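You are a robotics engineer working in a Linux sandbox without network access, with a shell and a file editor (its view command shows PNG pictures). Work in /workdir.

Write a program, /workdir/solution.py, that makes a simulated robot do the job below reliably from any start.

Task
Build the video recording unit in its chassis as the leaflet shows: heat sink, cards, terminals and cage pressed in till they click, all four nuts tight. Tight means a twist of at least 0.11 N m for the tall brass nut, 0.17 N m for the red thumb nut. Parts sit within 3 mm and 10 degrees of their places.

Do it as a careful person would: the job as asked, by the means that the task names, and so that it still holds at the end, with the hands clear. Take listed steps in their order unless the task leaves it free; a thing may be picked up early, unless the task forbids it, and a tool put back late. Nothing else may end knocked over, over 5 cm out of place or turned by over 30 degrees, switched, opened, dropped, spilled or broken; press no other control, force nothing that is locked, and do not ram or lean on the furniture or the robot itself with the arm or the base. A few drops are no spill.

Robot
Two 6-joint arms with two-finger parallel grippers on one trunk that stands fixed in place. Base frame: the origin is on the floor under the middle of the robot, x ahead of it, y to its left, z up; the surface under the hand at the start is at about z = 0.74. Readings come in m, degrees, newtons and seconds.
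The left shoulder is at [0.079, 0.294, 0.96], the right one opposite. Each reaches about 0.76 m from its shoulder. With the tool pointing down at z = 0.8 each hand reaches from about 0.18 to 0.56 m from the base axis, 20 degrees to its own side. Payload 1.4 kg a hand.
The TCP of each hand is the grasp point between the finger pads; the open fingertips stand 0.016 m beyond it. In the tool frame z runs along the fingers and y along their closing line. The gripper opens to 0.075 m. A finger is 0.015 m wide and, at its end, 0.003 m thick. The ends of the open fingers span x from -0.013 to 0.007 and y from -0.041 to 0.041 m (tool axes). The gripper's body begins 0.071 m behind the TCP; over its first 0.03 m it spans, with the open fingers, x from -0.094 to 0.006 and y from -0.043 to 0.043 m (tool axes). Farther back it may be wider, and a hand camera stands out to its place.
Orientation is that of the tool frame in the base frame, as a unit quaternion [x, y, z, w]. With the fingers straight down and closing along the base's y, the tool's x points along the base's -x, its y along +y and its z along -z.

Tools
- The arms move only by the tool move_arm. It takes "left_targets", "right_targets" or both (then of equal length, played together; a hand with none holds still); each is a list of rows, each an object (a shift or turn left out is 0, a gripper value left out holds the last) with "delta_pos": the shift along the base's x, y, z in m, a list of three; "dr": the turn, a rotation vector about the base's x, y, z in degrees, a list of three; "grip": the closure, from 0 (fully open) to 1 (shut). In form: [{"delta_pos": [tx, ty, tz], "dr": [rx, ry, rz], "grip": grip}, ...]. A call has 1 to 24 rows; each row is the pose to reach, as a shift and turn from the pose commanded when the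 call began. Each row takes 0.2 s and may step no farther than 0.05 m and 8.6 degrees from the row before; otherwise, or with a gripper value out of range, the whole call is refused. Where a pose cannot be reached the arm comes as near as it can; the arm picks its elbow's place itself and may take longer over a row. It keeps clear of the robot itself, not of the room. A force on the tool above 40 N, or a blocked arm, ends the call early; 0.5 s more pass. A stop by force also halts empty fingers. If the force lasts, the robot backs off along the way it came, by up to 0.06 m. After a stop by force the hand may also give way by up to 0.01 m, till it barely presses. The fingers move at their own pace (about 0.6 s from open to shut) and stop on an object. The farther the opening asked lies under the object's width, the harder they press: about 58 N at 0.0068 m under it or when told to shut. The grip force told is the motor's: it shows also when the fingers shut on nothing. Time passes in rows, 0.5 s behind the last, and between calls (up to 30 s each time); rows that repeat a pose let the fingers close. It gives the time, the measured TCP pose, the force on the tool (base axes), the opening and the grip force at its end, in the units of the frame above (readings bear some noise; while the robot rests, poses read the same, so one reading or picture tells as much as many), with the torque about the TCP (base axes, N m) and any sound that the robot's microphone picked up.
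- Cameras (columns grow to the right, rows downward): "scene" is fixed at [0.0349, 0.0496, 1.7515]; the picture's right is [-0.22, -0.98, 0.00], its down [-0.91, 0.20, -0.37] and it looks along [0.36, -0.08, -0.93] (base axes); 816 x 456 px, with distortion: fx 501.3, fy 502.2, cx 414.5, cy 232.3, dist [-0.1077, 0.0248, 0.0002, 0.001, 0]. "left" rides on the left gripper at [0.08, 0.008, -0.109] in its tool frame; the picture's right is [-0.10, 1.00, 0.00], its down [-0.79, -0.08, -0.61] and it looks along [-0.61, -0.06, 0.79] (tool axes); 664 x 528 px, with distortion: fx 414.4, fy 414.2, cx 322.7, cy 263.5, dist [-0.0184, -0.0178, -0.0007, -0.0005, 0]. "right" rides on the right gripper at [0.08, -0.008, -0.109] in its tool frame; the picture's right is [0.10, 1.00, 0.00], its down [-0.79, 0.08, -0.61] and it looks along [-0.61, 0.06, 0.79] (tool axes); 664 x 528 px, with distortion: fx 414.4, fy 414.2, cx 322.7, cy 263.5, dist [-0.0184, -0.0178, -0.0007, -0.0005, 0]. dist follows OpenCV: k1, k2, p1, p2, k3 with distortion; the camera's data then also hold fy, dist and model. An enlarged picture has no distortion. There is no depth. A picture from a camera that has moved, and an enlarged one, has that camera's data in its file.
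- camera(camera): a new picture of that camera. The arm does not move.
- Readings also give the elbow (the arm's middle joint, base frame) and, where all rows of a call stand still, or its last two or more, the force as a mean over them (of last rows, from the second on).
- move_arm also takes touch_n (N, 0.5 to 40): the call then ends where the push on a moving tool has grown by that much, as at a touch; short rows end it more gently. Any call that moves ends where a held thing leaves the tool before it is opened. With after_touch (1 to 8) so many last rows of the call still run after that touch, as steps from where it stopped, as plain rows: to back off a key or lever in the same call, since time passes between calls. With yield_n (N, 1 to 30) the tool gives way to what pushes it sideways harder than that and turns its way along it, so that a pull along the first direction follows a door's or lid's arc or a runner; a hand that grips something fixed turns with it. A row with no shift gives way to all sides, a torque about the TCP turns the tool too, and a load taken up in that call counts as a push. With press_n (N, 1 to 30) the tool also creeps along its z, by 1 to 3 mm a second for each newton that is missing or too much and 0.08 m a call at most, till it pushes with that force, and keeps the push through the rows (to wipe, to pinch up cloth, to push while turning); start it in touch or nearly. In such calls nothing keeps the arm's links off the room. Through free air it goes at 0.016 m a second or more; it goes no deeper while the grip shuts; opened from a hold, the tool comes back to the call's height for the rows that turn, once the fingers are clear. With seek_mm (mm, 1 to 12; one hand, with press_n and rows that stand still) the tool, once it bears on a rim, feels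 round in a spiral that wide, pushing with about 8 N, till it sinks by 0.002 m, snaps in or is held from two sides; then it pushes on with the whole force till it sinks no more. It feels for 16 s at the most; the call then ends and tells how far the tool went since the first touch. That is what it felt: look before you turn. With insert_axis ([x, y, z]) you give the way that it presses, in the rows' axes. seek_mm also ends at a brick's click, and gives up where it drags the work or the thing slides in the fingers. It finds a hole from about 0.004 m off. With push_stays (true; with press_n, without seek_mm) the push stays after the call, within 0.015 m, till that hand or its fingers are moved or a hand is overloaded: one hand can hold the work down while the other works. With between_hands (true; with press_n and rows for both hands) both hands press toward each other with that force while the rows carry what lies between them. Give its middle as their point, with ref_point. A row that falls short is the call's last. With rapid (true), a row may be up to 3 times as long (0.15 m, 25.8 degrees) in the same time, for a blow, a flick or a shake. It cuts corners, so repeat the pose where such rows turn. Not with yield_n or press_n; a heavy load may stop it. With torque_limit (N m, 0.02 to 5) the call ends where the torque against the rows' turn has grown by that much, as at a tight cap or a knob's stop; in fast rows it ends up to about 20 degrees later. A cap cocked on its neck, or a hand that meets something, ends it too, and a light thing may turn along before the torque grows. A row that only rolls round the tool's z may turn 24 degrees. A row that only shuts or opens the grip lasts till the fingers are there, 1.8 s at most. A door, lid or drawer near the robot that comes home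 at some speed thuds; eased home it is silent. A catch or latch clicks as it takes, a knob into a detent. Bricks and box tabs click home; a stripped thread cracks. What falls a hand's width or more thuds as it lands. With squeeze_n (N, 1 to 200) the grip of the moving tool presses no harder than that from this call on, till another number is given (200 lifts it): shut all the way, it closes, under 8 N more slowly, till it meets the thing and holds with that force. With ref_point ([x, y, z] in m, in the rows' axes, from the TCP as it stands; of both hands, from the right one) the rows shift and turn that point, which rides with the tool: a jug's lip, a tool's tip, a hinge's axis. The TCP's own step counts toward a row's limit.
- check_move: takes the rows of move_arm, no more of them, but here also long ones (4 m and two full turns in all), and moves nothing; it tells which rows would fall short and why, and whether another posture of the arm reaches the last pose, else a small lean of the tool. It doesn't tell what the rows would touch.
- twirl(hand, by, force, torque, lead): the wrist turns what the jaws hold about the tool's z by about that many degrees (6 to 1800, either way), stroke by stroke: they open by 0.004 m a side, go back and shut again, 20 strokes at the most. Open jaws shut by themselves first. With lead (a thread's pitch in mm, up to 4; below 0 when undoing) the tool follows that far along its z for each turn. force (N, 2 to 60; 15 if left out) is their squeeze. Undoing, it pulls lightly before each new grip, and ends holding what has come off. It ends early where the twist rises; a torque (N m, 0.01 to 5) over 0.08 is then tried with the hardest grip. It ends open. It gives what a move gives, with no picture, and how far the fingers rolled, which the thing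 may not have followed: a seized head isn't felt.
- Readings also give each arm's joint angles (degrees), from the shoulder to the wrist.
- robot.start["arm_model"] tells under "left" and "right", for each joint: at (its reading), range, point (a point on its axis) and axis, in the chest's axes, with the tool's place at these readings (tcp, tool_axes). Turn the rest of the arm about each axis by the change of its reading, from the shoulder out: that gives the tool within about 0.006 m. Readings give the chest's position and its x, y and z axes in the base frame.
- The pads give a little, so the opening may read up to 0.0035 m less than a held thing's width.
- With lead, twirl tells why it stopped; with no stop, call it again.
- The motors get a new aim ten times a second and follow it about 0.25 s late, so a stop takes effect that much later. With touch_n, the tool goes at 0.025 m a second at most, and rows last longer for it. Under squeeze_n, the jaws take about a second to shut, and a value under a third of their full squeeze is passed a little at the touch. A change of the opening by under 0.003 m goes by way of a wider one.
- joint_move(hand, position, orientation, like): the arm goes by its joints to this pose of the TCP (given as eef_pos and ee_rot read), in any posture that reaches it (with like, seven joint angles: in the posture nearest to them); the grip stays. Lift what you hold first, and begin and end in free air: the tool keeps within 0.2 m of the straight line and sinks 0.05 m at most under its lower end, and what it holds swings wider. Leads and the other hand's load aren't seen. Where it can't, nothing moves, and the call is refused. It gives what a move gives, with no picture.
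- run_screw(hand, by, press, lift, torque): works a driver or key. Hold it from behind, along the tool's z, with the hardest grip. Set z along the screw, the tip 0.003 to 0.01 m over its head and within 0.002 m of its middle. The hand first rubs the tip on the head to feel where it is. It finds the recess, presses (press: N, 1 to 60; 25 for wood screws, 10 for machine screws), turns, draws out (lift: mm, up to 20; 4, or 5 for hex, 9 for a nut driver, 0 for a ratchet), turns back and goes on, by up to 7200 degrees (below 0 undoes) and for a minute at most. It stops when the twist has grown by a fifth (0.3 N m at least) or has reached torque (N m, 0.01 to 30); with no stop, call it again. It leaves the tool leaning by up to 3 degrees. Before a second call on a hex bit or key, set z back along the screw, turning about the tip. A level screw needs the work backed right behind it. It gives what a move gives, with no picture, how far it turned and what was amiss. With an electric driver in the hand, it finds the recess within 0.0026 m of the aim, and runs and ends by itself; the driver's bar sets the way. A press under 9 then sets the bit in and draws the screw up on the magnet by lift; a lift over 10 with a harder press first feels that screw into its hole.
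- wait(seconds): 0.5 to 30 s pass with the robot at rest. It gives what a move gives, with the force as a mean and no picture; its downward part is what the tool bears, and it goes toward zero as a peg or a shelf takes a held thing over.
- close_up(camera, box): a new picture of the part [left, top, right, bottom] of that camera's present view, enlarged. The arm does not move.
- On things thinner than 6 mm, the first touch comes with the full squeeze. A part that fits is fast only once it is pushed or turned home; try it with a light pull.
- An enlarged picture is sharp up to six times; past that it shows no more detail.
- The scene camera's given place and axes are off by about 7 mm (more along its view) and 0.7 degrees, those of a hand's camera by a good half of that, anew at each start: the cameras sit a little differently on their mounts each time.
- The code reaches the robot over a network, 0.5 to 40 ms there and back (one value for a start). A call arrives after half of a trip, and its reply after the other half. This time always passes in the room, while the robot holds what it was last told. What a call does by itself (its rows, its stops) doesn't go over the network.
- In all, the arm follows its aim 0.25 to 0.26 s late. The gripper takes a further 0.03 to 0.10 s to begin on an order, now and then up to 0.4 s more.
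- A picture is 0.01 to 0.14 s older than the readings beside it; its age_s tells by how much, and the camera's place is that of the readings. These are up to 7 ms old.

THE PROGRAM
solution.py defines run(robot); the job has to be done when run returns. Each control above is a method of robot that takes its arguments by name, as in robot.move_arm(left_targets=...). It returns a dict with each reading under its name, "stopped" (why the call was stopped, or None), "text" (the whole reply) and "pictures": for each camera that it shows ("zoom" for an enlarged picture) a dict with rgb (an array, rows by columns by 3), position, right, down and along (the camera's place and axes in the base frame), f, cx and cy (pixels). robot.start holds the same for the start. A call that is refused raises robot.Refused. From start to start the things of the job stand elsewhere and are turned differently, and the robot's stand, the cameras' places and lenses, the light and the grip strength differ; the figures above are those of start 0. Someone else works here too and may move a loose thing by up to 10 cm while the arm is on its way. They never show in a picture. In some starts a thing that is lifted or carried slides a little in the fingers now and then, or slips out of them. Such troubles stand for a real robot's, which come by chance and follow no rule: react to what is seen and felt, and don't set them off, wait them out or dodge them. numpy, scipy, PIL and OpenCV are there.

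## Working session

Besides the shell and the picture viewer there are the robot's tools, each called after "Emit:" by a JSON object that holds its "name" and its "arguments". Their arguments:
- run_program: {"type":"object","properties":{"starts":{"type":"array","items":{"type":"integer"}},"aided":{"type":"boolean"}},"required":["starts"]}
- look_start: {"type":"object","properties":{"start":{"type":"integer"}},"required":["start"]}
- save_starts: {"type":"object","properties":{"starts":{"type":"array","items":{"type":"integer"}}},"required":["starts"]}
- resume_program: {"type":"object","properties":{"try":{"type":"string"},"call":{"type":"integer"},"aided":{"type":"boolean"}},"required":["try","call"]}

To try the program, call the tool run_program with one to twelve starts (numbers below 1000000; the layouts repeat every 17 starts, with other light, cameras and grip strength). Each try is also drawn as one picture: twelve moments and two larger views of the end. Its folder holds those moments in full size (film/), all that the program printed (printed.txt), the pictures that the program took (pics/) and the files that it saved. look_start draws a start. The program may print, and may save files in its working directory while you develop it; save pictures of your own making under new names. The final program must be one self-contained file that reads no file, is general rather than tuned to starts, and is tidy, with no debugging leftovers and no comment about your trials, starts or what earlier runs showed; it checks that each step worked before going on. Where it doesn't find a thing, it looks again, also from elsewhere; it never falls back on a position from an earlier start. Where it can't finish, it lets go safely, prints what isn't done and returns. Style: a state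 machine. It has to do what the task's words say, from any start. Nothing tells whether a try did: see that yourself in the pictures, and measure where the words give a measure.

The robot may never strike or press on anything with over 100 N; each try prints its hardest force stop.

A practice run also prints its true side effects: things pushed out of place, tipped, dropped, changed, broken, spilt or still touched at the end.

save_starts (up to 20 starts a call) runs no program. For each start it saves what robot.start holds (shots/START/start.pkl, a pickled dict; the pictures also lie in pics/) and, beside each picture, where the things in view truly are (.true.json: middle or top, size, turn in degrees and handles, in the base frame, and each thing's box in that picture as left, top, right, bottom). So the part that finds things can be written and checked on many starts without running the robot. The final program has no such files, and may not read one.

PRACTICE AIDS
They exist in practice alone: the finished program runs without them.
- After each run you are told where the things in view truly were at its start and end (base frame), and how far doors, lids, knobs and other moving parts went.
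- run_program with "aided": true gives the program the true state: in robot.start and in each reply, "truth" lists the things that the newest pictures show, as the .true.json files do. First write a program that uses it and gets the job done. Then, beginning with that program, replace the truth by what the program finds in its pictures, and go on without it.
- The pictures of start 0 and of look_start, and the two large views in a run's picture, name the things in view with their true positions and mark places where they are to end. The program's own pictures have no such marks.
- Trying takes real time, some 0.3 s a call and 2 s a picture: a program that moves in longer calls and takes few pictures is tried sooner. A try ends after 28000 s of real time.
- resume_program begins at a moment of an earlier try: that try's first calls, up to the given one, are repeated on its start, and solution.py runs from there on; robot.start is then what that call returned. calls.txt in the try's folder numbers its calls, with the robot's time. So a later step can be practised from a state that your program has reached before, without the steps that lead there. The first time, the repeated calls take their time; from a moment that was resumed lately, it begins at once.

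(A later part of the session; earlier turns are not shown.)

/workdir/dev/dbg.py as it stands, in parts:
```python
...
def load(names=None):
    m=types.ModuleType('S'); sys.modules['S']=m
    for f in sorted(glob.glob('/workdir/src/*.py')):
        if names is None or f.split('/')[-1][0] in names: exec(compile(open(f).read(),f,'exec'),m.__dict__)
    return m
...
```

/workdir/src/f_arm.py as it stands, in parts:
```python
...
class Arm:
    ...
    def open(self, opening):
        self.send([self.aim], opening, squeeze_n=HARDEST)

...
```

View /workdir/runs/036_start171/film.png

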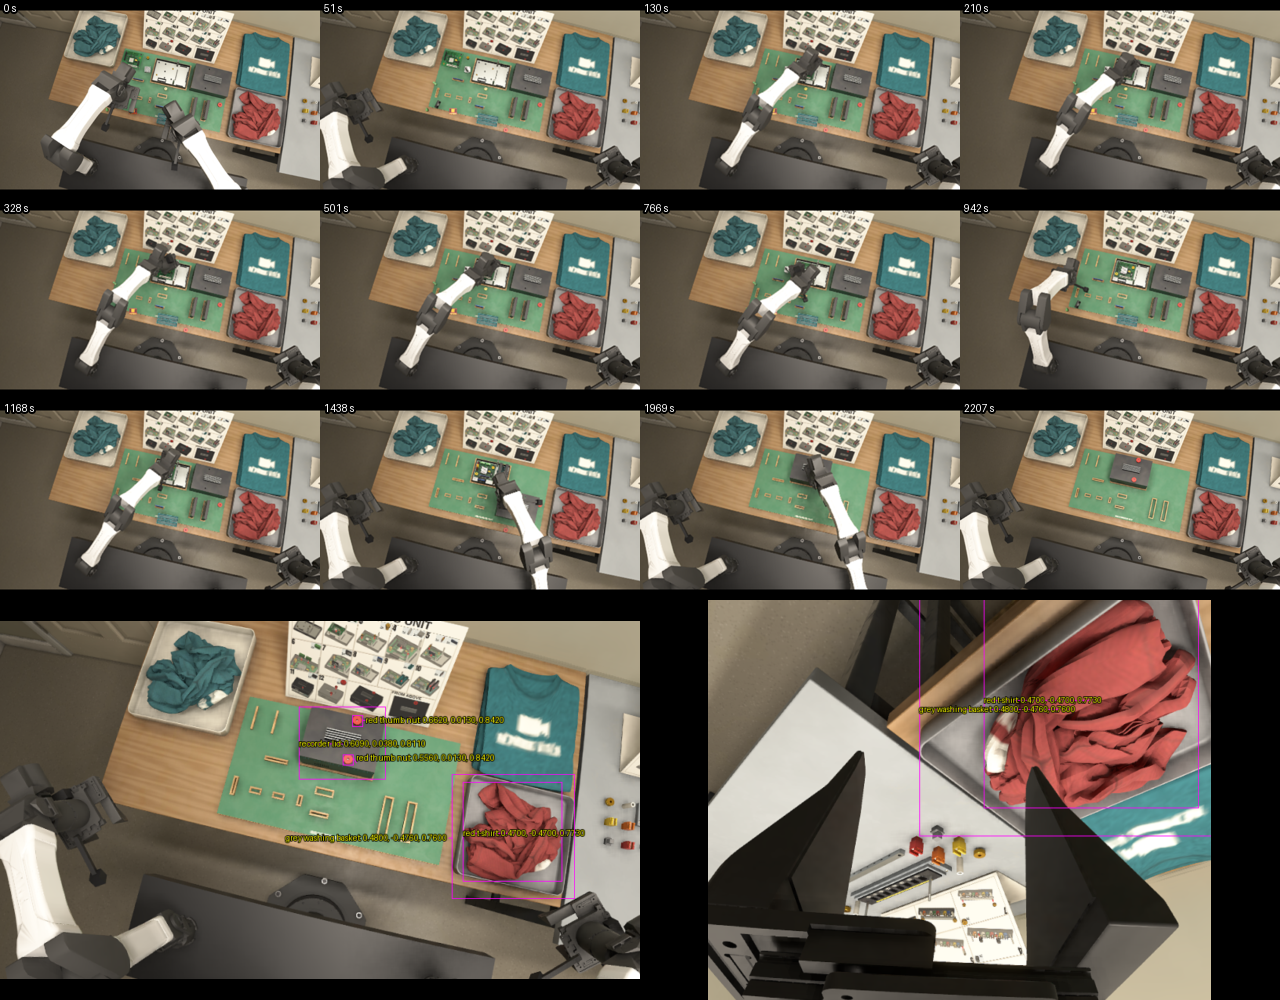

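```bash
cd /workdir; ls runs/036_start171/pics | grep png | tail -70 | tr '\n' ' '; cat runs/036_start171/pics/$(ls runs/036_start171/pics | grep json | tail -1); sed -n '/^# How many troubles/,$p' solution.py
```

```text
719_left.png 720_zoom.png 726_left.png 727_zoom.png 732_left.png 733_zoom.png 745_left.png 746_zoom.png 753_left.png 754_zoom.png 761_left.png 762_zoom.png 771_left.png 772_zoom.png 780_left.png 781_zoom.png 790_left.png 791_zoom.png 797_left.png 798_zoom.png 812_left.png 813_zoom.png 815_left.png 816_zoom.png 821_left.png 822_zoom.png 837_left.png 838_zoom.png 843_left.png 844_zoom.png 855_left.png 856_zoom.png 867_left.png 868_zoom.png 873_left.png 874_zoom.png 881_left.png 882_zoom.png 885_left.png 886_zoom.png 895_left.png 896_zoom.png 898_left.png 899_zoom.png 904_left.png 905_zoom.png 912_left.png 913_zoom.png 916_right.png 917_zoom.png 928_right.png 929_zoom.png 931_right.png 932_zoom.png 937_right.png 938_zoom.png 948_right.png 949_zoom.png 961_right.png 962_zoom.png 966_right.png 967_zoom.png 970_right.png 971_zoom.png 976_right.png 977_zoom.png 984_right.png 985_zoom.png 987_right.png 988_zoom.png {"position": [0.3121, -0.1911, 0.8885], "right": [-0.1025, 0.9905, -0.092], "down": [0.2469, 0.1149, 0.9622], "along": [0.9636, 0.0759, -0.2564], "f": 390.7, "cx": 324.4, "cy": 260.5, "age_s": 0.054}# How many troubles, or looks for a missing part, one step may take.
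PATIENCE = 30


class State(enum.Enum):
    FIND_KIT = "find_kit"
    SURVEY = "survey"
    NEXT_STEP = "next_step"
    SEARCH = "search"
    LOCATE = "locate"
    PLAN = "plan"
    RECHECK = "recheck"
    APPROACH = "approach"
    GRIP = "grip"
    CARRY = "carry"
    ALIGN = "align"
    LOWER = "lower"
    PRESS = "press"
    RELEASE = "release"
    INSPECT = "inspect"
    REACH_NUT = "reach_nut"
    TURN_NUT = "turn_nut"
    TEST_NUT = "test_nut"
    RECOVER = "recover"
    GIVE_UP = "give_up"
    FINISH = "finish"
    DONE = "done"


class Progress:
    """How far one step of the leaflet has got."""

    def __init__(self):
        self.thing = self.move = self.origin = self.lost_at = self.stroke = self.free_twist = None
        self.aside, self.fast = np.zeros(3), False
        self.looks = self.plans = self.regrasps = self.troubles = self.misgrips = self.misfits = self.misfits_before = 0
        self.reaches = self.strokes = self.turned = self.firm = 0


class Job:
    """Each state is a method that does one step, checks it and returns the next state."""

    def __init__(self, robot):
        self.robot, self.state, self.rng = robot, State.FIND_KIT, np.random.default_rng(0)
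        self.arms, self.arm, self.bench = {}, None, None
        self.todo, self.now = list(LEAFLET), Progress()

    def step(self):
        try:
            self.state = getattr(self, self.state.value)()
        except Exception as trouble:
            print(f"Trouble in {self.state.value}: {trouble}")
            self.note_trouble()
            self.state = {State.GIVE_UP: State.FINISH, State.FINISH: State.DONE}.get(self.state, State.RECOVER)

    def note_trouble(self):
        """Counts a trouble and marks the tool pose that it came with, so that later plans try other ways."""
        now, move = self.now, self.now.move
        now.troubles += 1
        now.misgrips += self.state is State.GRIP
        now.misfits += self.state in (State.LOWER, State.PRESS)
        if self.state in (State.APPROACH, State.GRIP):
            self.arms[move.side].setbacks.append((move.start @ move.pick, 1.5 + now.misgrips))
        if self.state in (State.CARRY, State.ALIGN, State.LOWER, State.PRESS):
            self.arm.setbacks.append((move.end @ move.grip, 0.6))

    @property
    def seat(self):
        return self.todo[0]

    @property
    def depth(self):
        """How far above the end of the move the part begins to enter its place."""
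        move = self.now.move
        if move.onto == "seat":
            return self.seat.depth - (apply(move.end, MODELS[self.seat.kind].middle) - apply(move.rest, MODELS[self.seat.kind].middle))[2]
        return HOLDERS[move.onto][2] if move.onto in HOLDERS else 0

    def park(self, arm):
        travel(arm, self.bench.relief() if arm is self.arm else self.bench.fog(), PARK * (SIDES[arm.side], 1, 1, 1, 1, 1))

    def use(self, arm):
        """Lets this arm work: the other one gets out of its way, and the first time its errors are learnt."""
        if arm is not self.arm:
            self.park(next(other for other in self.arms.values() if other is not arm))
            self.arm = arm
        if arm.mount is arm.told_mount:
            measure_mount(arm)
        for _ in range(8):
            if arm.known:
                return
            postures = [sighting[0] for sighting in arm.calibration.sightings]
            travel(arm, self.bench.fog(), chassis_vantage(arm, self.bench.fog(), postures, self.rng))
            view, score = self.bench.look(arm)
            if arm.known:
                self.bench.place_trunk(*(each.kit for each in self.arms.values()))
                self.bench.examine(arm, view)
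        raise Trouble(f"the {arm.side} camera does not find the kit")

    def go_and_look(self, offer, loyalty, points=None):
        """Takes the arm with the best offer (tool pose and worth) there. Gives its picture and that worth."""
        while True:
            offers = [(*offer(arm), arm) for arm in self.arms.values()]
            T, worth, arm = max(offers, key=lambda each: each[1] * (loyalty if each[2] is self.arm else 1))
            if T is None:
                raise Trouble("no place to look from")
            known = arm.known
            self.use(arm)
            if known:
                travel(arm, self.bench.fog(), T)
                return self.bench.look(arm, points)[0], max(each[1] for each in offers)

    def explore(self, interest):
        """Looks from where most of the interesting cells show. Gives how much that was worth."""
        self.now.looks += 1
        view, worth = self.go_and_look(lambda arm: self.bench.best_vantage(arm, interest, self.rng), 2.5)
        self.bench.examine(self.arm, view)
        return worth

    def measure(self, thing):
        """Fits a part to pictures from two sides."""
        place, radius, views, whites, hands = thing.middle, thing.model.radius, [], [], []
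        while len(views) < 2:
            eyes = [view.T[:3, 3] for view in views]
            views.append(self.go_and_look(lambda arm: self.bench.side_vantage(arm, place, radius, eyes, self.rng), 1.5,
                                          around(place, 1.6 * radius + 8))[0])
            whites.append(self.arm.white)
            hands.append(self.arm.cover())
        found = self.bench.triangulate(thing, views, whites, hands)
        return found

    def lose(self, fallen_at=None):
        """The part is not where it was thought to lie, or it has fallen: it is sought round that place.
        After a mere guess of the search, that search just goes on."""
        now, thing = self.now, self.now.thing
        place = thing.middle if fallen_at is None else fallen_at
        self.bench.misses += [(thing.kind, place)] * (fallen_at is None)
        if thing.aloft and thing.eye is not None and not thing.located:
            self.bench.things.remove(thing)
        else:
            self.bench.forget(thing)
            now.lost_at, now.looks = place * (1, 1, 0), 0
        now.thing, now.troubles = None, now.troubles + 1
        return State.SEARCH

    def find_kit(self):
        kit = find_kit(View(self.robot.start["pictures"]["scene"])).T
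        self.arms = {side: Arm(self.robot, side, kit) for side in SIDES}
        self.arm, self.bench = self.arms["right"], Bench(kit)
        return State.SURVEY

    def survey(self):
        """Finds the loose parts, and learns both arms' errors while the chassis is still open."""
        if not self.arms["left"].known:
            self.use(self.arms["left"])
        if any(map(self.bench.missing, SIGNS)) and self.now.looks < 12 and self.explore(np.ones(len(CELLS_SEARCHED))) > 25:
            return State.SURVEY
        if not self.arms["right"].known:
            self.use(self.arms["right"])
        return State.NEXT_STEP

    def next_step(self):
        self.now = Progress()
        for arm in self.arms.values():
            arm.setbacks = []
        self.bench.place_trunk(*(each.kit for each in self.arms.values()))
        return State.SEARCH if self.todo else State.FINISH

    def search(self):
        """Looks for the part if none of its kind is known. A lost one is sought for a while before its twin is taken."""
        now, bench, kind = self.now, self.bench, self.seat.kind
        if max(now.troubles, now.looks) > PATIENCE:
            return State.GIVE_UP
        if bench.loose(kind) and (now.lost_at is None or not bench.missing(kind) or now.looks > 4):
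            now.thing = next((thing for thing in bench.loose(kind) if thing.aloft and not thing.located), None)
            return State.LOCATE if now.thing else State.PLAN
        if now.looks % 12 == 10:
            bench.misses = []
        interest = np.ones(len(CELLS_SEARCHED))
        if now.lost_at is not None:
            interest = 0.05 + 3 * np.exp(-0.5 * (np.linalg.norm(CELLS_SEARCHED - now.lost_at, axis=1) / 70) ** 2)
        if now.lost_at is None and now.looks < 6 or now.looks % 3 != 1:
            self.explore(interest)
        else:
            place = self.rng.choice(CELLS_SEARCHED) if now.lost_at is None else now.lost_at + (now.looks - 1) * self.rng.normal(0, 4, 3)
            place[2] = max(bench.base(place, 60), 0)
            now.looks += 1
            view, _ = self.go_and_look(lambda arm: bench.side_vantage(arm, place, 60, [eye for eye, _ in bench.looks], self.rng), 1.5)
            bench.examine(self.arm, view)
            if not bench.loose(kind) and (now.origin is not None or now.looks > 9):
                bench.rummage(self.arm, view, kind, place)
        return State.SEARCH

    def locate(self):
        """Finds out whether the part is where it was thought to be, and how exactly it lies."""
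        thing = self.now.thing
        found = self.measure(thing)
        if found.score < 0.5 or found.colour < 0.4 * (thing.doubts > 0) or found.shown < 0.1:
            return self.lose()
        thing.T, thing.located = found.T, True
        if self.seat.fastening != "click" and self.seat.holds(found.T, 3 if self.now.turned >= 720 else 1.15):
            return self.accept(found.T)
        return self.lose() if self.bench.buried(thing, found.T) and not self.seat.holds(found.T, 3) else State.PLAN

    def plan(self):
        now, held = self.now, self.arm.load is not None
        prices = {side: 0.7 * (arm is not self.arm) for side, arm in self.arms.items()}
        prices.update(regrasp=REGRASP, delay=1 + 4 * now.regrasps, direct=60 * (held and now.misfits - now.misfits_before > 2))
        offers = [(*plan(self.bench, self.arms, thing, self.seat, prices, self.rng), thing)
                  for thing in ([now.thing] if now.thing else self.bench.loose(self.seat.kind))]
        cost, move, now.thing = min(offers, key=lambda offer: offer[0])
        now.plans += 1
        if move is None and not held and not now.thing.located:
            return State.LOCATE
        if move is None and not held and now.plans < 12:
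            return State.RECHECK if self.bench.doubtful_neighbour(now.thing, self.seat.place) else self.lose()
        if move is None and held and now.plans < 12:
            now.move.turn_back(self.arm.load, now.origin)
            return State.CARRY
        if move is None or now.plans > PATIENCE + 6:
            return State.GIVE_UP
        now.move, now.misfits_before = move, now.misfits
        return State.CARRY if held else State.APPROACH

    def recheck(self):
        """Measures a thing that may be in the way, for it may lie elsewhere or be no part at all."""
        other = self.bench.doubtful_neighbour(self.now.thing, self.seat.place)
        found = self.measure(other)
        other.T, other.eye = found.T, None
        if found.score < 0.5 or found.colour < 0:
            self.bench.forget(other)
        return State.PLAN

    def approach(self):
        """Goes over the part and looks whether it still lies as planned."""
        thing, move = self.now.thing, self.now.move
        arm = self.arms[move.side]
        self.use(arm)
        arm.opening, relief = WIDEST, self.bench.relief()
        travel(arm, relief, above(arm, relief, move.start @ move.pick, 24, swept_shell(arm.side, move.width), 5))
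        found = self.bench.identify(arm, look_at(self.bench, arm, thing), thing.kind, thing.middle, thing)
        planned = move.start
        shift, turn = gap(like(thing.kind, found.T, planned), planned, thing.model.middle)
        if found.shown < 0.3 and found.score < 0.7:
            return State.GRIP if thing.located else State.LOCATE
        if found.score < 0.52 or found.colour < 0:
            thing.doubts += 1
            return self.lose() if thing.doubts > 2 else State.GRIP if thing.doubts == 2 else State.LOCATE
        if max(shift, turn) > 12 and not convincing(found):
            return State.LOCATE
        thing.T, move.start = found.T, like(thing.kind, found.T, planned)
        fits = feasible(arm, self.bench.relief(), move.start @ move.pick, move.width + 3)
        if max(shift, turn) < 12 and fits and arm.reach((move.end @ move.grip)[None])[0] > 0.5:
            return State.GRIP
        return State.GRIP if shift < 2 and turn < 3 and self.now.plans % 3 == 0 else State.PLAN

    def grip(self):
        now = self.now
        now.origin, now.fast, now.turned = now.move.start, False, 0
        take(self.bench, self.arm, now.thing, now.move)
        return State.CARRY

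    def carry(self):
        arm, relief, move = self.arm, self.bench.relief(), self.now.move
        tool = like(arm.load.kind, move.end, move.end @ move.grip @ arm.load.T) @ inv(arm.load.T)
        self.now.aside = way_down(arm, relief, tool, self.depth + 20)
        travel(arm, relief, above(arm, relief, shifted(tool, self.now.aside), self.depth + 10, arm.shell(), 4 + 0.06 * arm.load.model.radius))
        return State.ALIGN

    def align(self):
        """Brings the part close over its place, by what the hand's camera shows of both."""
        arm, goal, height = self.arm, self.now.move.end, self.depth + 8
        for again in range(3):
            slid, tool = look_at_load(self.bench, arm), hold_at(arm, goal)
            if slid and not feasible(arm, self.bench.relief(), tool, arm.width + 1) or arm.reach(tool[None])[0] < -0.7 and self.now.plans % 3:
                return State.PLAN
            foot, high = foot_of(arm), load_offset(arm, goal)[2]
            start = within_reach(arm, hold_at(arm, goal, height), foot)
            if again == 2 or (np.divide(gap(start, arm.T, foot), (7, 2.5)) < 1).all():
                break
            if high > height + 20:
                way = [within_reach(arm, shifted(hold_at(arm, goal, h), self.now.aside), foot) for h in (high, height + 12)]
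                arm.glide(way, 8, foot)
            arm.settle(start, 3, 2, foot)
        return State.LOWER

    def lower(self):
        """Sets the part down, and rubs it round where it meets the rim of its place."""
        arm, now, depth = self.arm, self.now, self.depth
        fastening = self.seat.fastening if now.move.onto == "seat" else None
        sight = unit((arm.T @ arm.mount)[:3, 2] * (1, 1, 0) + 0.01 * X)
        goal = shifted(now.move.end, np.array([sight, np.cross(Z, sight)]).T @ DITHER[now.misfits % len(DITHER)])
        foot, bottom = foot_of(arm), THREAD * (fastening == "thread")
        arm.heard, level = "", max(depth - 6, bottom - 1, 0)
        arm.glide([within_reach(arm, hold_at(arm, goal, depth + 3), foot), hold_at(arm, goal, level)], 2.5, foot)
        if now.move.onto == "ground":
            return State.RELEASE
        heavy = arm.load.kind == "lid"
        for again, force in enumerate((2.5, 8, 8) if heavy else (2.5, 2.5)):
            if again:
                wiggle(arm, hold_at(arm, goal, load_offset(arm, goal)[2]), *((3, 2.5), (8, 5))[again - 1])
            entered = load_offset(arm, goal)[2] < depth - 3.5
            if not entered:
                push(arm, hold_at(arm, goal, level), force)
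                entered = not (fastening or heavy) and load_offset(arm, goal)[2] < depth - 5
            if entered:
                arm.glide([hold_at(arm, goal, bottom)], 3, foot)
                push(arm, hold_at(arm, goal, bottom), force)
            if fastening == "click" and "snap" in arm.heard:
                return State.PRESS
            look_at_load(self.bench, arm)
            high = load_offset(arm, goal)[2]
            if fastening == "click" and (again or high < depth - 3):
                return State.PRESS
            if fastening == "thread" and high < depth - (1.5 if again else 3):
                if play_of(arm) < NUT_PLAY:
                    return State.RELEASE
                break
            if not fastening and high < (2 if not again else depth - 3.5 if heavy else max(0.45 * depth, 2)):
                return State.RELEASE
        raise Trouble(f"the {arm.load.kind} does not go in")

    def press(self):
        """Pushes harder and harder till the part clicks."""
        arm = self.arm
        tool = hold_at(arm, self.now.move.end)
        for force in range(6, 31, 3):
            slant = 1 - np.degrees(np.arcsin(min(9.5 / force, 1))) / max(angle(tool[:3, 2], -Z), 1)
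            if "snap" in arm.heard or not push(arm, tool, force, np.clip(max((force - 12) / 20, slant), 0, 0.7)):
                break
            if np.linalg.norm(arm.miss(tool, foot_of(arm))[:2]) > 4 + force / 6:
                break
        self.now.fast = "snap" in arm.heard
        if not self.now.fast:
            raise Trouble(f"the {arm.load.kind} does not click")
        return State.RELEASE

    def release(self):
        now = self.now
        now.thing = let_go(self.bench, self.arm)
        withdraw(self.bench, self.arm)
        now.thing.T, now.thing.aloft = now.move.rest, now.move.onto == "seat"
        now.regrasps += 1
        if now.fast:
            return self.accept(now.thing.T)
        return State.INSPECT if now.move.onto == "seat" else State.PLAN

    def inspect(self):
        """Looks whether the part sits in its place."""
        arm, thing, seat = self.arm, self.now.thing, self.seat
        play = THREAD / 2 * (seat.fastening == "thread")
        thing.T = pose(seat.place + play * Z * (not self.now.fast))
        view = look_at(self.bench, arm, thing)
        covers = arm.cover() + self.bench.covers(view.T[:3, 3], thing.middle, 1.5 * thing.model.radius, thing)
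        found = fit(thing.model, [view], thing.T, trust((0.8, 0.8, 1 + play), 2), blurs_for(thing.model)[1:], covers)
        judged(thing.model, found, view, covers, arm.white)
        if found.score > 0.55 and found.colour > 0 and found.shown > 0.1 and seat.holds(found.T):
            return self.accept(found.T)
        return State.LOCATE

    def accept(self, T):
        """The part is in its place at T. A nut is done only when it is tight and has come down."""
        now, seat = self.now, self.seat
        if seat.fastening == "thread" and not (now.fast and T[2, 3] < seat.place[2] + 2.5):
            now.thing.T, now.fast, now.troubles = pose(seat.place + THREAD / 2 * Z), False, now.troubles + 1
            return State.REACH_NUT if now.troubles < PATIENCE else State.GIVE_UP
        now.thing.T, now.thing.seated = pose(seat.place), True
        self.todo.pop(0)
        return State.NEXT_STEP

    def reach_nut(self):
        """Puts the fingers round a nut that stands on its thread, with the longest turn ahead of them."""
        now, nut = self.now, self.now.thing
        prices = {side: 0.7 * (arm is not self.arm) for side, arm in self.arms.items()}
        stroke = now.stroke = best_stroke(self.arms, self.bench.relief(nut), nut.kind, nut.T[:3, 3], prices, now.reaches)
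        now.reaches += 1
        if stroke is None:
            return State.GIVE_UP
        arm, relief, middle = stroke.arm, self.bench.relief(), len(stroke.tools) // 2
        self.use(arm)
        travel(arm, relief, above(arm, relief, stroke.tools[middle], 20, swept_shell(arm.side, stroke.width), 4))
        look_at(self.bench, arm, nut)
        arm.open(stroke.width + 2 * NUT_GAP)
        descend(arm, stroke.tools[middle], 16)
        arm.glide(list(stroke.tools[middle::-1]))
        arm.close()
        twists = stroke.turn(8)
        now.free_twist, now.firm = min(np.median(twists), 0.12), 0
        return State.TURN_NUT

    def turn_nut(self):
        now = self.now
        now.stroke.regrip()
        twist = now.stroke.turn()[0] - now.free_twist
        now.strokes, now.turned = now.strokes + 1, now.turned + now.stroke.degrees
        if now.turned > 20 * 360:
            return State.GIVE_UP
        tight = TIGHT[self.seat.kind]
        due = now.turned > FREE_TURN and (twist > tight or now.strokes % 4 == 0)
        return State.TEST_NUT if due or twist > 2 * tight or self.arm.slipped else State.TURN_NUT

    def test_nut(self):
        """Turns in stages and reads the twist. The nut is tight when it bears enough in two turns running,
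        or far more than that all through one."""
        now, tight = self.now, TIGHT[self.seat.kind]
        now.stroke.regrip()
        twists = now.stroke.turn(8) - now.free_twist
        now.turned += now.stroke.degrees
        now.firm = now.firm + 1 + (np.median(twists) > 1.5 * tight) if np.quantile(twists, 0.85) > 1.2 * tight else 0
        if now.firm < 2:
            return State.TEST_NUT if now.firm else State.TURN_NUT
        now.fast, now.stroke = True, None
        part_fingers(self.bench, self.arm, now.thing)
        withdraw(self.bench, self.arm)
        return State.INSPECT

    def recover(self):
        """Gets the hand clear after a trouble and takes the step up again where that is safe.
        A part that has left the fingers at its seat may have gone in."""
        arm, now = self.arm, self.now
        if now.troubles > PATIENCE:
            return State.GIVE_UP
        if not self.arms["left"].known:
            return State.SURVEY
        if arm.load and arm.width > EMPTY:
            rise(arm, self.depth + 8)
            return State.CARRY if now.misfits - now.misfits_before < 3 and now.troubles % 5 else State.PLAN
        dropped = arm.load and apply(arm.T, arm.load.middle)
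        if arm.load and np.linalg.norm(dropped - self.seat.place - arm.load.model.middle) < self.seat.depth + 30:
            now.thing, dropped = Thing(self.seat.kind, pose(self.seat.place), aloft=True), None
            now.thing.doubts = 1
            self.bench.things.append(now.thing)
        if arm.opening == 0 and arm.width > EMPTY:
            part_fingers(self.bench, arm, now.thing)
        withdraw(self.bench, arm)
        if dropped is not None:
            return self.lose(dropped)
        if now.stroke:
            now.stroke = None
            return State.INSPECT
        if now.thing and (now.thing.aloft or now.misgrips % 3 == 2):
            return State.LOCATE
        return State.SEARCH

    def give_up(self):
        """Puts a held part back where it was taken and gets the hand clear."""
        arm, relief = self.arm, self.bench.relief()
        if arm.load and arm.width > EMPTY:
            tool = self.now.origin @ inv(arm.load.T)
            travel(arm, relief, above(arm, relief, tool, 25, arm.shell(), 4))
            arm.glide([tool], 4.0)
            let_go(self.bench, arm)
        elif arm.opening == 0:
            part_fingers(self.bench, arm, self.now.thing)
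        withdraw(self.bench, arm)
        return State.FINISH

    def finish(self):
        self.park(self.arm)
        return State.DONE


def run(robot):
    np.empty(30_000_000, np.uint8)
    job = Job(robot)
    while job.state is not State.DONE:
        job.step()
    print("Not done: " + ", ".join(seat.kind for seat in job.todo) if job.todo else "The unit is built.")
```

```bash
cd /workdir; for s in $(seq 164 175); do echo -n "$s: "; ls runs/036_start$s/pics | grep png | sed 's/_.*//' | sort -n | tail -1 | tr '\n' ' '; ls runs/036_start$s/pics | grep -c png; done; cat dev/off.py | head -40; cat dev/pt.py | head -40; grep -c . runs/036_start171/calls.txt; head -3 runs/036_start171/calls.txt
```

```text
164: 1164 240
165: 1139 226
166: 1055 210
167: 1186 219
168: 1137 213
169: 1265 238
170: 1234 234
171: 1494 252
172: 1448 267
173: 1228 276
174: 1228 244
175: 1281 241
import sys,time,json,os; sys.path.insert(0,'/workdir/dev')
import runner
from runner import *
globals().update({k:v for k,v in S.__dict__.items() if not k.startswith('_') and k!='run'})
S.debug=lambda *a:print(*a);S.snap=S.trace=lambda *a:None
from data import KIND,verdict
def truth(n):
    seen={}
    for c in ['scene','left','right']:
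        for t in json.load(open(f'/workdir/shots/{n%17}/pics/000_{c}.true.json'))['things']: seen[(t['name'],tuple(t['centre']))]=t
    T=list(seen.values());K=np.array(next(t for t in T if t['name']=='dust filter')['centre'])*1000+(195,-17.85,0);K[2]=750
    return T,K
"""Offline planner test: pt.py 0,1,2 [kinds] [v]"""
import sys; sys.path.insert(0,'/workdir/dev')
from off import *
from builtins import print
def bench_of(n):
    f=f'runs/012_start{n}/end.pkl'
    if not os.path.exists(f): f=sorted(glob.glob(f'runs/019_start{n}/states/*next_step.pkl'))[0]
    job=restore(f);b=job.bench;T,K=truth(n)
    for a in job.arms.values(): a.wary=0
    for t in list(b.things):
        if t.kind!='red nut' and t.kind not in KEPT_IN.values() and min([verdict(S,t.kind,t.T,x,K)[0] for x in T if KIND.get(x['name'])==t.kind],default=0)>25: b.things.remove(t)
    if n==3: b.things.append(Thing('red nut',pose((-281,-148,-10)),None))
    if n==13: b.things.append(Thing('red nut',pose((-272,-200,-10)),None))
    return job,b,K
def upto(n,k):
    job,b,K=bench_of(n)
    for seat in LEAFLET[:k]:
        if b.loose(seat.kind): th=b.loose(seat.kind)[0];th.T=pose(seat.place);th.seated=True
    return job,b
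PR=dict(left=0,right=0,regrasp=6,direct=0,delay=1)
if __name__=='__main__':
    only=sys.argv[2].split(',') if len(sys.argv)>2 and sys.argv[2] else None;V=len(sys.argv)>3
    S.debug=lambda *a:out.append(' '.join(map(str,a)).replace('np.float64','').replace('  ','')) if V else None
    for n in map(int,sys.argv[1].split(',')):
        job,b,K=bench_of(n);rng=np.random.default_rng(0);t0=time.time();line=[]
        for i,seat in enumerate(LEAFLET):
            kind=seat.kind
            if not b.loose(kind): line.append(kind[:4]+'?');continue
            th=b.loose(kind)[0];out=[];worst=0
            for k in range(6 if not only or str(i) in only else 0):
                c,m=plan(b,job.arms,th,seat,dict(PR,delay=1+4*k),rng);worst=max(worst,c)
                if m is None: out.append('FAIL at %s up %s'%(th.middle.round(),th.T[2,:3]));break
                A,E=m.start@m.pick,m.end@m.grip
                out.append('%.0f%s w%d %d>%d%s'%(c,m.side[0]+('~%d'%angle(m.end[:3,2],Z) if m.onto=='seat' and kind not in ROUND and angle(m.end[:3,2],Z)%90>1 else ''),m.width,angle(A[:3,2],-Z),angle(E[:3,2],-Z),(' e%d/%d s%d'%(job.arms[m.side].readings(A)[2],job.arms[m.side].readings(E)[2],angle((E@job.arms[m.side].mount)[:3,2],-Z)))+(' ask%d'%angle(m.pick[:3,1],m.grip[:3,1]))*(angle(m.pick[:3,1],m.grip[:3,1])>1)+('' if m.onto=='seat' else ' '+m.onto[:4]+str(m.end[:2,3].round()))))
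                if m.onto=='seat': break
                th.T=m.rest
            th.T=pose(seat.place);th.seated=True
            if out and (worst>float(os.environ.get('OVER',9)) or only): line.append(f'{i}'+kind[:4]+'['+'; '.join(out)+']')
        print('==',n,(K-(560,-13,750)).round()[:2],*line,'%.0fs'%(time.time()-t0),flush=True)
1424
1 4.5 s move_arm
2 5.6 s move_arm
3 5.6 s close_up
```

```bash
cd /workdir; cat tmp/r156.py; sed -n '/^class Seat/,/^HOLDERS/p' solution.py | head -80; grep -n "^LEAFLET\b" -A22 solution.py | head -40
```

```text
import sys; sys.path.insert(0,'/workdir/dev')
from raw import *
S.debug=print
run='035_start156';F=files(run)
def pic(f):
    p=json.load(open(f[:-3]+'json'));p['rgb']=np.array(Image.open(f).convert('RGB'));return p
st=pickle.load(open('/workdir/shots/3/start.pkl','rb'))
kit=find_kit(View(pic(f'/workdir/runs/{run}/pics/000_scene.png'))).T
class R:
    start=st; k=0
    def close_up(s,**a): s.k+=1; return {'pictures':{'zoom':pic(F[(979,981)[s.k-1]])}}
arm=Arm(R(),'right',kit)
def op(o): arm.width=o
arm.open=op
print('mount',measure_mount(arm),difference(arm.mount,arm.told_mount))
b=Bench(kit);b.things=[]
for s in LEAFLET[:16]:
    t=Thing(s.kind,pose(s.place));t.seated=True;b.things.append(t)
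for n in (983,985,988,990,993,995):
    v=View(pic(F[n]));arm.read=v.told@inv(arm.told_mount);arm.q=joints('right',arm.read)
    arm.picture=lambda points=None:v
    print(n,b.look(arm)[1],len(arm.whites),len(arm.calibration.sightings))
ims=[]
for n in (983,985,988):
    v=View(pic(F[n]));arm.read=v.told@inv(arm.told_mount);arm.q=joints('right',arm.read);v.T=arm.T@arm.mount
    ims.append((draw(S,v,[(b.unit(),HERE)],arm.cover()),str(n)))
sheet(ims,3,560)
class Seat:
    """Where a part belongs and how it is made fast. It enters at the height of the mouth, which is depth above
    its place, and it has to come straight down through the headroom."""

    def __init__(self, kind, place, mouth, fastening=None, headroom=0):
        self.kind, self.place, self.fastening = kind, np.array(place, float), fastening
        self.depth = mouth - self.place[2]
        self.headroom = max(headroom, self.depth + 6)

    def holds(self, T, leniency=1.0):
        """Whether a part at T sits here; a nut may stand higher on its thread."""
        model, seated = MODELS[self.kind], pose(self.place)
        T = like(self.kind, T, seated)
        off = apply(T, model.middle) - apply(seated, model.middle)
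        off[2] -= np.clip(off[2], 0, THREAD * (self.fastening == "thread"))
        return np.linalg.norm(off) < leniency * (2 + model.radius / 80) and gap(T, seated)[1] < 6.5 * leniency


TOP = BOARD_Z + PCB
LEAFLET = [Seat("board", BOARD_AT, STUD_TOP), *(Seat("brass nut", (*stud, TOP), STUD_TOP, "thread") for stud in STUDS),
           Seat("coin cell", (-6, -5, TOP), 18.7), Seat("heat sink", (6, 39, 12.6), 14.6, "click"),
           Seat("power card", (20, 77, TOP), 18.6, "click"), Seat("memory card", (-28, 27, TOP), 18.7, "click"),
           *(Seat("terminal", (46, y, TOP), 17.4, "click") for y in (57, 25)),
           Seat("fan", (-48, 40, FLOOR_Z), 20), Seat("filter", (-58, 40, FLOOR_Z), 19.7),
           Seat("cage", (0, -60, FLOOR_Z), 15, "click"), *(Seat("disk", (0, y, 8.7), 28) for y in (-44, -76)),
           Seat("lid", (0, 0, LID_Z), LID_Z + POST_TOP - SHOULDER_Z, headroom=POST_TOP - LID_Z + 6),
           *(Seat("red nut", (*post, LID_Z + LID_HEIGHT), POST_TOP, "thread") for post in POSTS)]


# Where a part is aimed at in successive tries: along the camera's line of sight and across it.
DITHER = ((0, 0), (0, 0), (2, 0), (-2, 0), (3.8, 0), (-3.8, 0), (0, 1.5), (0, -1.5))
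# How many troubles, or looks for a missing part, one step may take.
PATIENCE = 30


class State(enum.Enum):
    FIND_KIT = "find_kit"
    SURVEY = "survey"
    NEXT_STEP = "next_step"
    SEARCH = "search"
    LOCATE = "locate"
    PLAN = "plan"
    RECHECK = "recheck"
    APPROACH = "approach"
    GRIP = "grip"
    CARRY = "carry"
    ALIGN = "align"
    LOWER = "lower"
    PRESS = "press"
    RELEASE = "release"
    INSPECT = "inspect"
    REACH_NUT = "reach_nut"
    TURN_NUT = "turn_nut"
    TEST_NUT = "test_nut"
    RECOVER = "recover"
    GIVE_UP = "give_up"
    FINISH = "finish"
    DONE = "done"


class Progress:
    """How far one step of the leaflet has got."""

    def __init__(self):
        self.thing = self.move = self.origin = self.lost_at = self.stroke = self.free_twist = None
        self.aside, self.fast = np.zeros(3), False
        self.looks = self.plans = self.regrasps = self.troubles = self.misgrips = self.misfits = self.misfits_before = 0
        self.reaches = self.strokes = self.turned = self.firm = 0


class Job:
    """Each state is a method that does one step, checks it and returns the next state."""

    def __init__(self, robot):
        self.robot, self.state, self.rng = robot, State.FIND_KIT, np.random.default_rng(0)
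        self.arms, self.arm, self.bench = {}, None, None
        self.todo, self.now = list(LEAFLET), Progress()

    def step(self):
        try:
2610:LEAFLET = [Seat("board", BOARD_AT, STUD_TOP), *(Seat("brass nut", (*stud, TOP), STUD_TOP, "thread") for stud in STUDS),
2611-           Seat("coin cell", (-6, -5, TOP), 18.7), Seat("heat sink", (6, 39, 12.6), 14.6, "click"),
2612-           Seat("power card", (20, 77, TOP), 18.6, "click"), Seat("memory card", (-28, 27, TOP), 18.7, "click"),
2613-           *(Seat("terminal", (46, y, TOP), 17.4, "click") for y in (57, 25)),
2614-           Seat("fan", (-48, 40, FLOOR_Z), 20), Seat("filter", (-58, 40, FLOOR_Z), 19.7),
2615-           Seat("cage", (0, -60, FLOOR_Z), 15, "click"), *(Seat("disk", (0, y, 8.7), 28) for y in (-44, -76)),
2616-           Seat("lid", (0, 0, LID_Z), LID_Z + POST_TOP - SHOULDER_Z, headroom=POST_TOP - LID_Z + 6),
2617-           *(Seat("red nut", (*post, LID_Z + LID_HEIGHT), POST_TOP, "thread") for post in POSTS)]
2618-
2619-
2620-# Where a part is aimed at in successive tries: along the camera's line of sight and across it.
2621-DITHER = ((0, 0), (0, 0), (2, 0), (-2, 0), (3.8, 0), (-3.8, 0), (0, 1.5), (0, -1.5))
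2622-# How many troubles, or looks for a missing part, one step may take.
2623-PATIENCE = 30
2624-
2625-
2626-class State(enum.Enum):
2627-    FIND_KIT = "find_kit"
2628-    SURVEY = "survey"
2629-    NEXT_STEP = "next_step"
2630-    SEARCH = "search"
2631-    LOCATE = "locate"
2632-    PLAN = "plan"
```

```bash
cd /workdir; cat > tmp/inside.py <<'E'
"""For each try: the last pictures in which the open chassis shows (cropped round the kit)."""
import sys,glob,json,cv2,numpy as np
OFF={0:(0,0),9:(0,0),1:(50,50),7:(50,50),2:(50,-100),3:(-100,100),4:(0,-100),15:(0,-100),5:(0,-50),8:(0,-50),14:(0,-50),16:(0,-50),6:(-50,0),12:(-50,0),10:(-50,50),11:(-50,100),13:(-100,50)}
def crops(run,s):
    K=np.array([559+OFF[s%17][0],-13+OFF[s%17][1],750.])/1000
    F=sorted(glob.glob(f'/workdir/runs/{run}_start{s}/pics/*.png'),key=lambda f:int(f.split('/')[-1].split('_')[0]))
    out=[]
    for f in F:
        try: p=json.load(open(f[:-3]+'json'))
        except Exception: continue
        P=K+np.array([(x,y,z) for x in(-.066,.066) for y in(-.1,.1) for z in(0,.06)])-p['position']
        d=P@p['along']
        if (d<.02).any(): continue
        u=np.c_[P@p['right']/d*p['f']+p['cx'],P@p['down']/d*p['f']+p['cy']]
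        c=K+(0,.04,.02)-np.array(p['position']);dc=c@p['along'];uc=np.array([c@p['right']/dc*p['f']+p['cx'],c@p['down']/dc*p['f']+p['cy']])
        im=cv2.imread(f);h,w=im.shape[:2]
        if not(0<uc[0]<w and 0<uc[1]<h): continue
        lo=np.clip(u.min(0)-10,0,(w,h)).astype(int);hi=np.clip(u.max(0)+10,0,(w,h)).astype(int)
        out.append((f.split('/')[-1][:-4],im[lo[1]:hi[1],lo[0]:hi[0]]))
    return out
def sheet(items,cols,w,h,name):
    rows=-(-len(items)//cols);S=np.zeros((rows*h,cols*w,3),np.uint8)
    for k,(t,im) in enumerate(items):
        s=min(w/im.shape[1],h/im.shape[0]);im=cv2.resize(im,None,fx=s,fy=s,interpolation=cv2.INTER_AREA if s<1 else cv2.INTER_CUBIC)[:h,:w].copy()
        cv2.putText(im,t,(2,11),0,0.4,(0,0,0),3);cv2.putText(im,t,(2,11),0,0.4,(0,255,255),1)
        S[k//cols*h:k//cols*h+im.shape[0],k%cols*w:k%cols*w+im.shape[1]]=im
    cv2.imwrite(f'/workdir/tmp/{name}.png',S)
if __name__=='__main__':
    run=sys.argv[1]
    if sys.argv[2]=='list':
        items=[]
        for s in map(int,sys.argv[3].split(',')):
            c=[(f'{s} {t}',im) for t,im in crops(run,s) if 'zoom' not in t][-20:];items+=c
        sheet(items,10,160,110,'a')
    else:
        items=[]
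        for a in sys.argv[3:]:
            s,ns=a.split(':');c={int(t.split('_')[0]):(f'{s} {t}',im) for t,im in crops(run,int(s))}
            items+=[c[int(n)] for n in ns.split(',')]
        sheet(items,3,540,380,'a')
E
python tmp/inside.py 036 list 164,166,170,171,173
```

```text
(no output)
```

View /workdir/tmp/a.png

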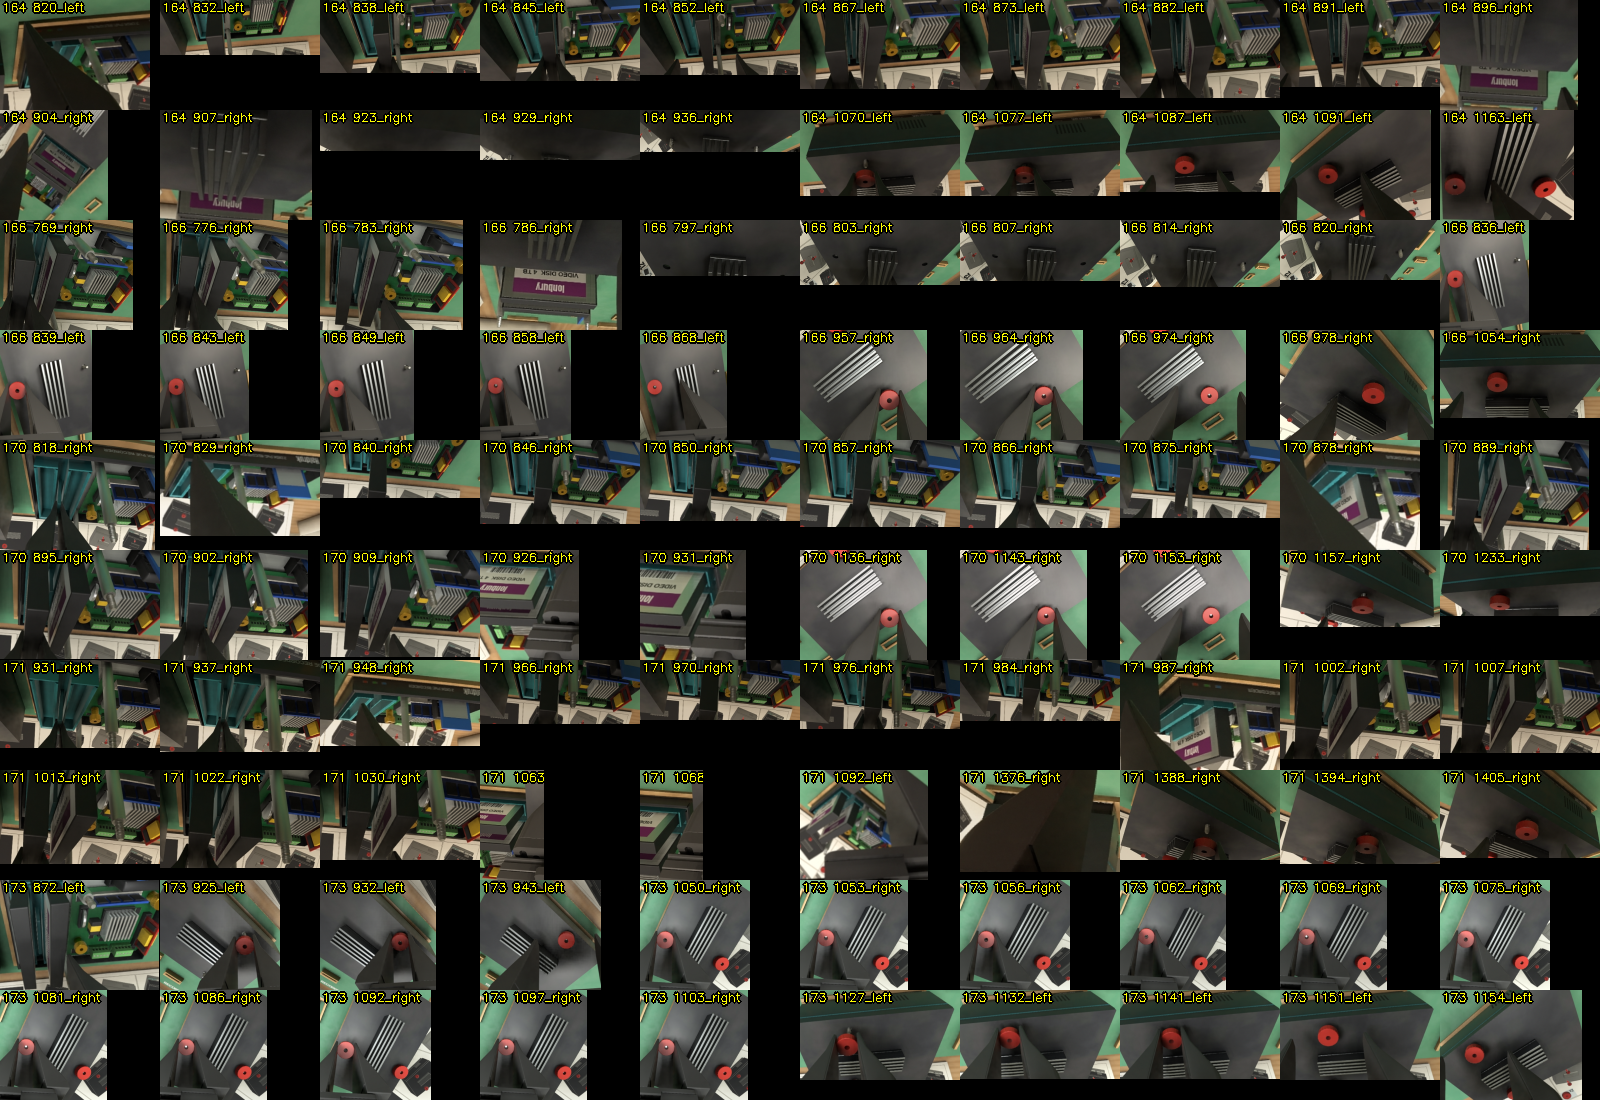

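```bash
cd /workdir; cat > tmp/inside2.py <<'E'
import sys; sys.path.insert(0,'/workdir/tmp')
from inside import *
run=sys.argv[1];items=[]
for a in sys.argv[2:]:
    s,n=map(int,a.split(':'))
    items+=[(f'{s} {t}',im) for t,im in crops(run,s) if 'zoom' not in t and int(t.split('_')[0])<=n][-20:]
sheet(items,10,160,110,'a')
E
python tmp/inside2.py 036 164:820 166:740 170:818 171:931 173:835
```

```text
(no output)
```

View /workdir/tmp/a.png

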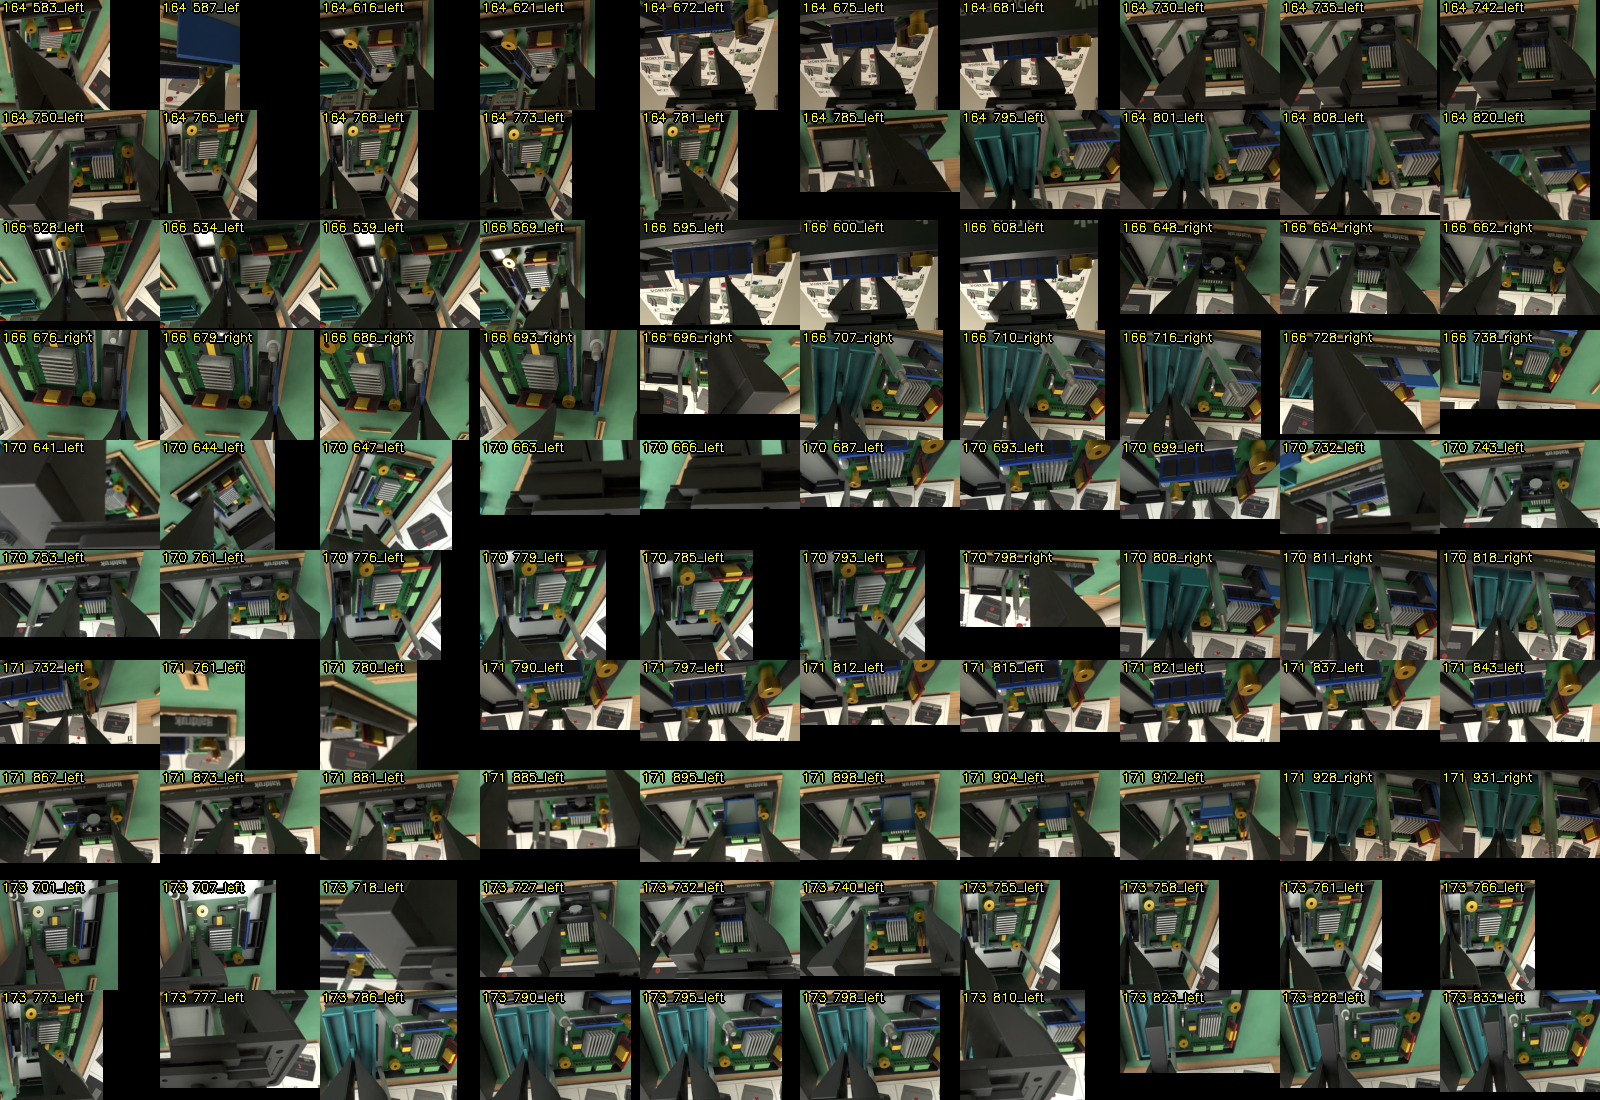

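```bash
cd /workdir; python tmp/inside.py 036 big 164:750,781,891 166:693,738,783 170:761,793,909; cp tmp/a.png tmp/b.png; python tmp/inside.py 036 big 171:912,1030,1092 173:740,773,872
```

```text
(no output)
```

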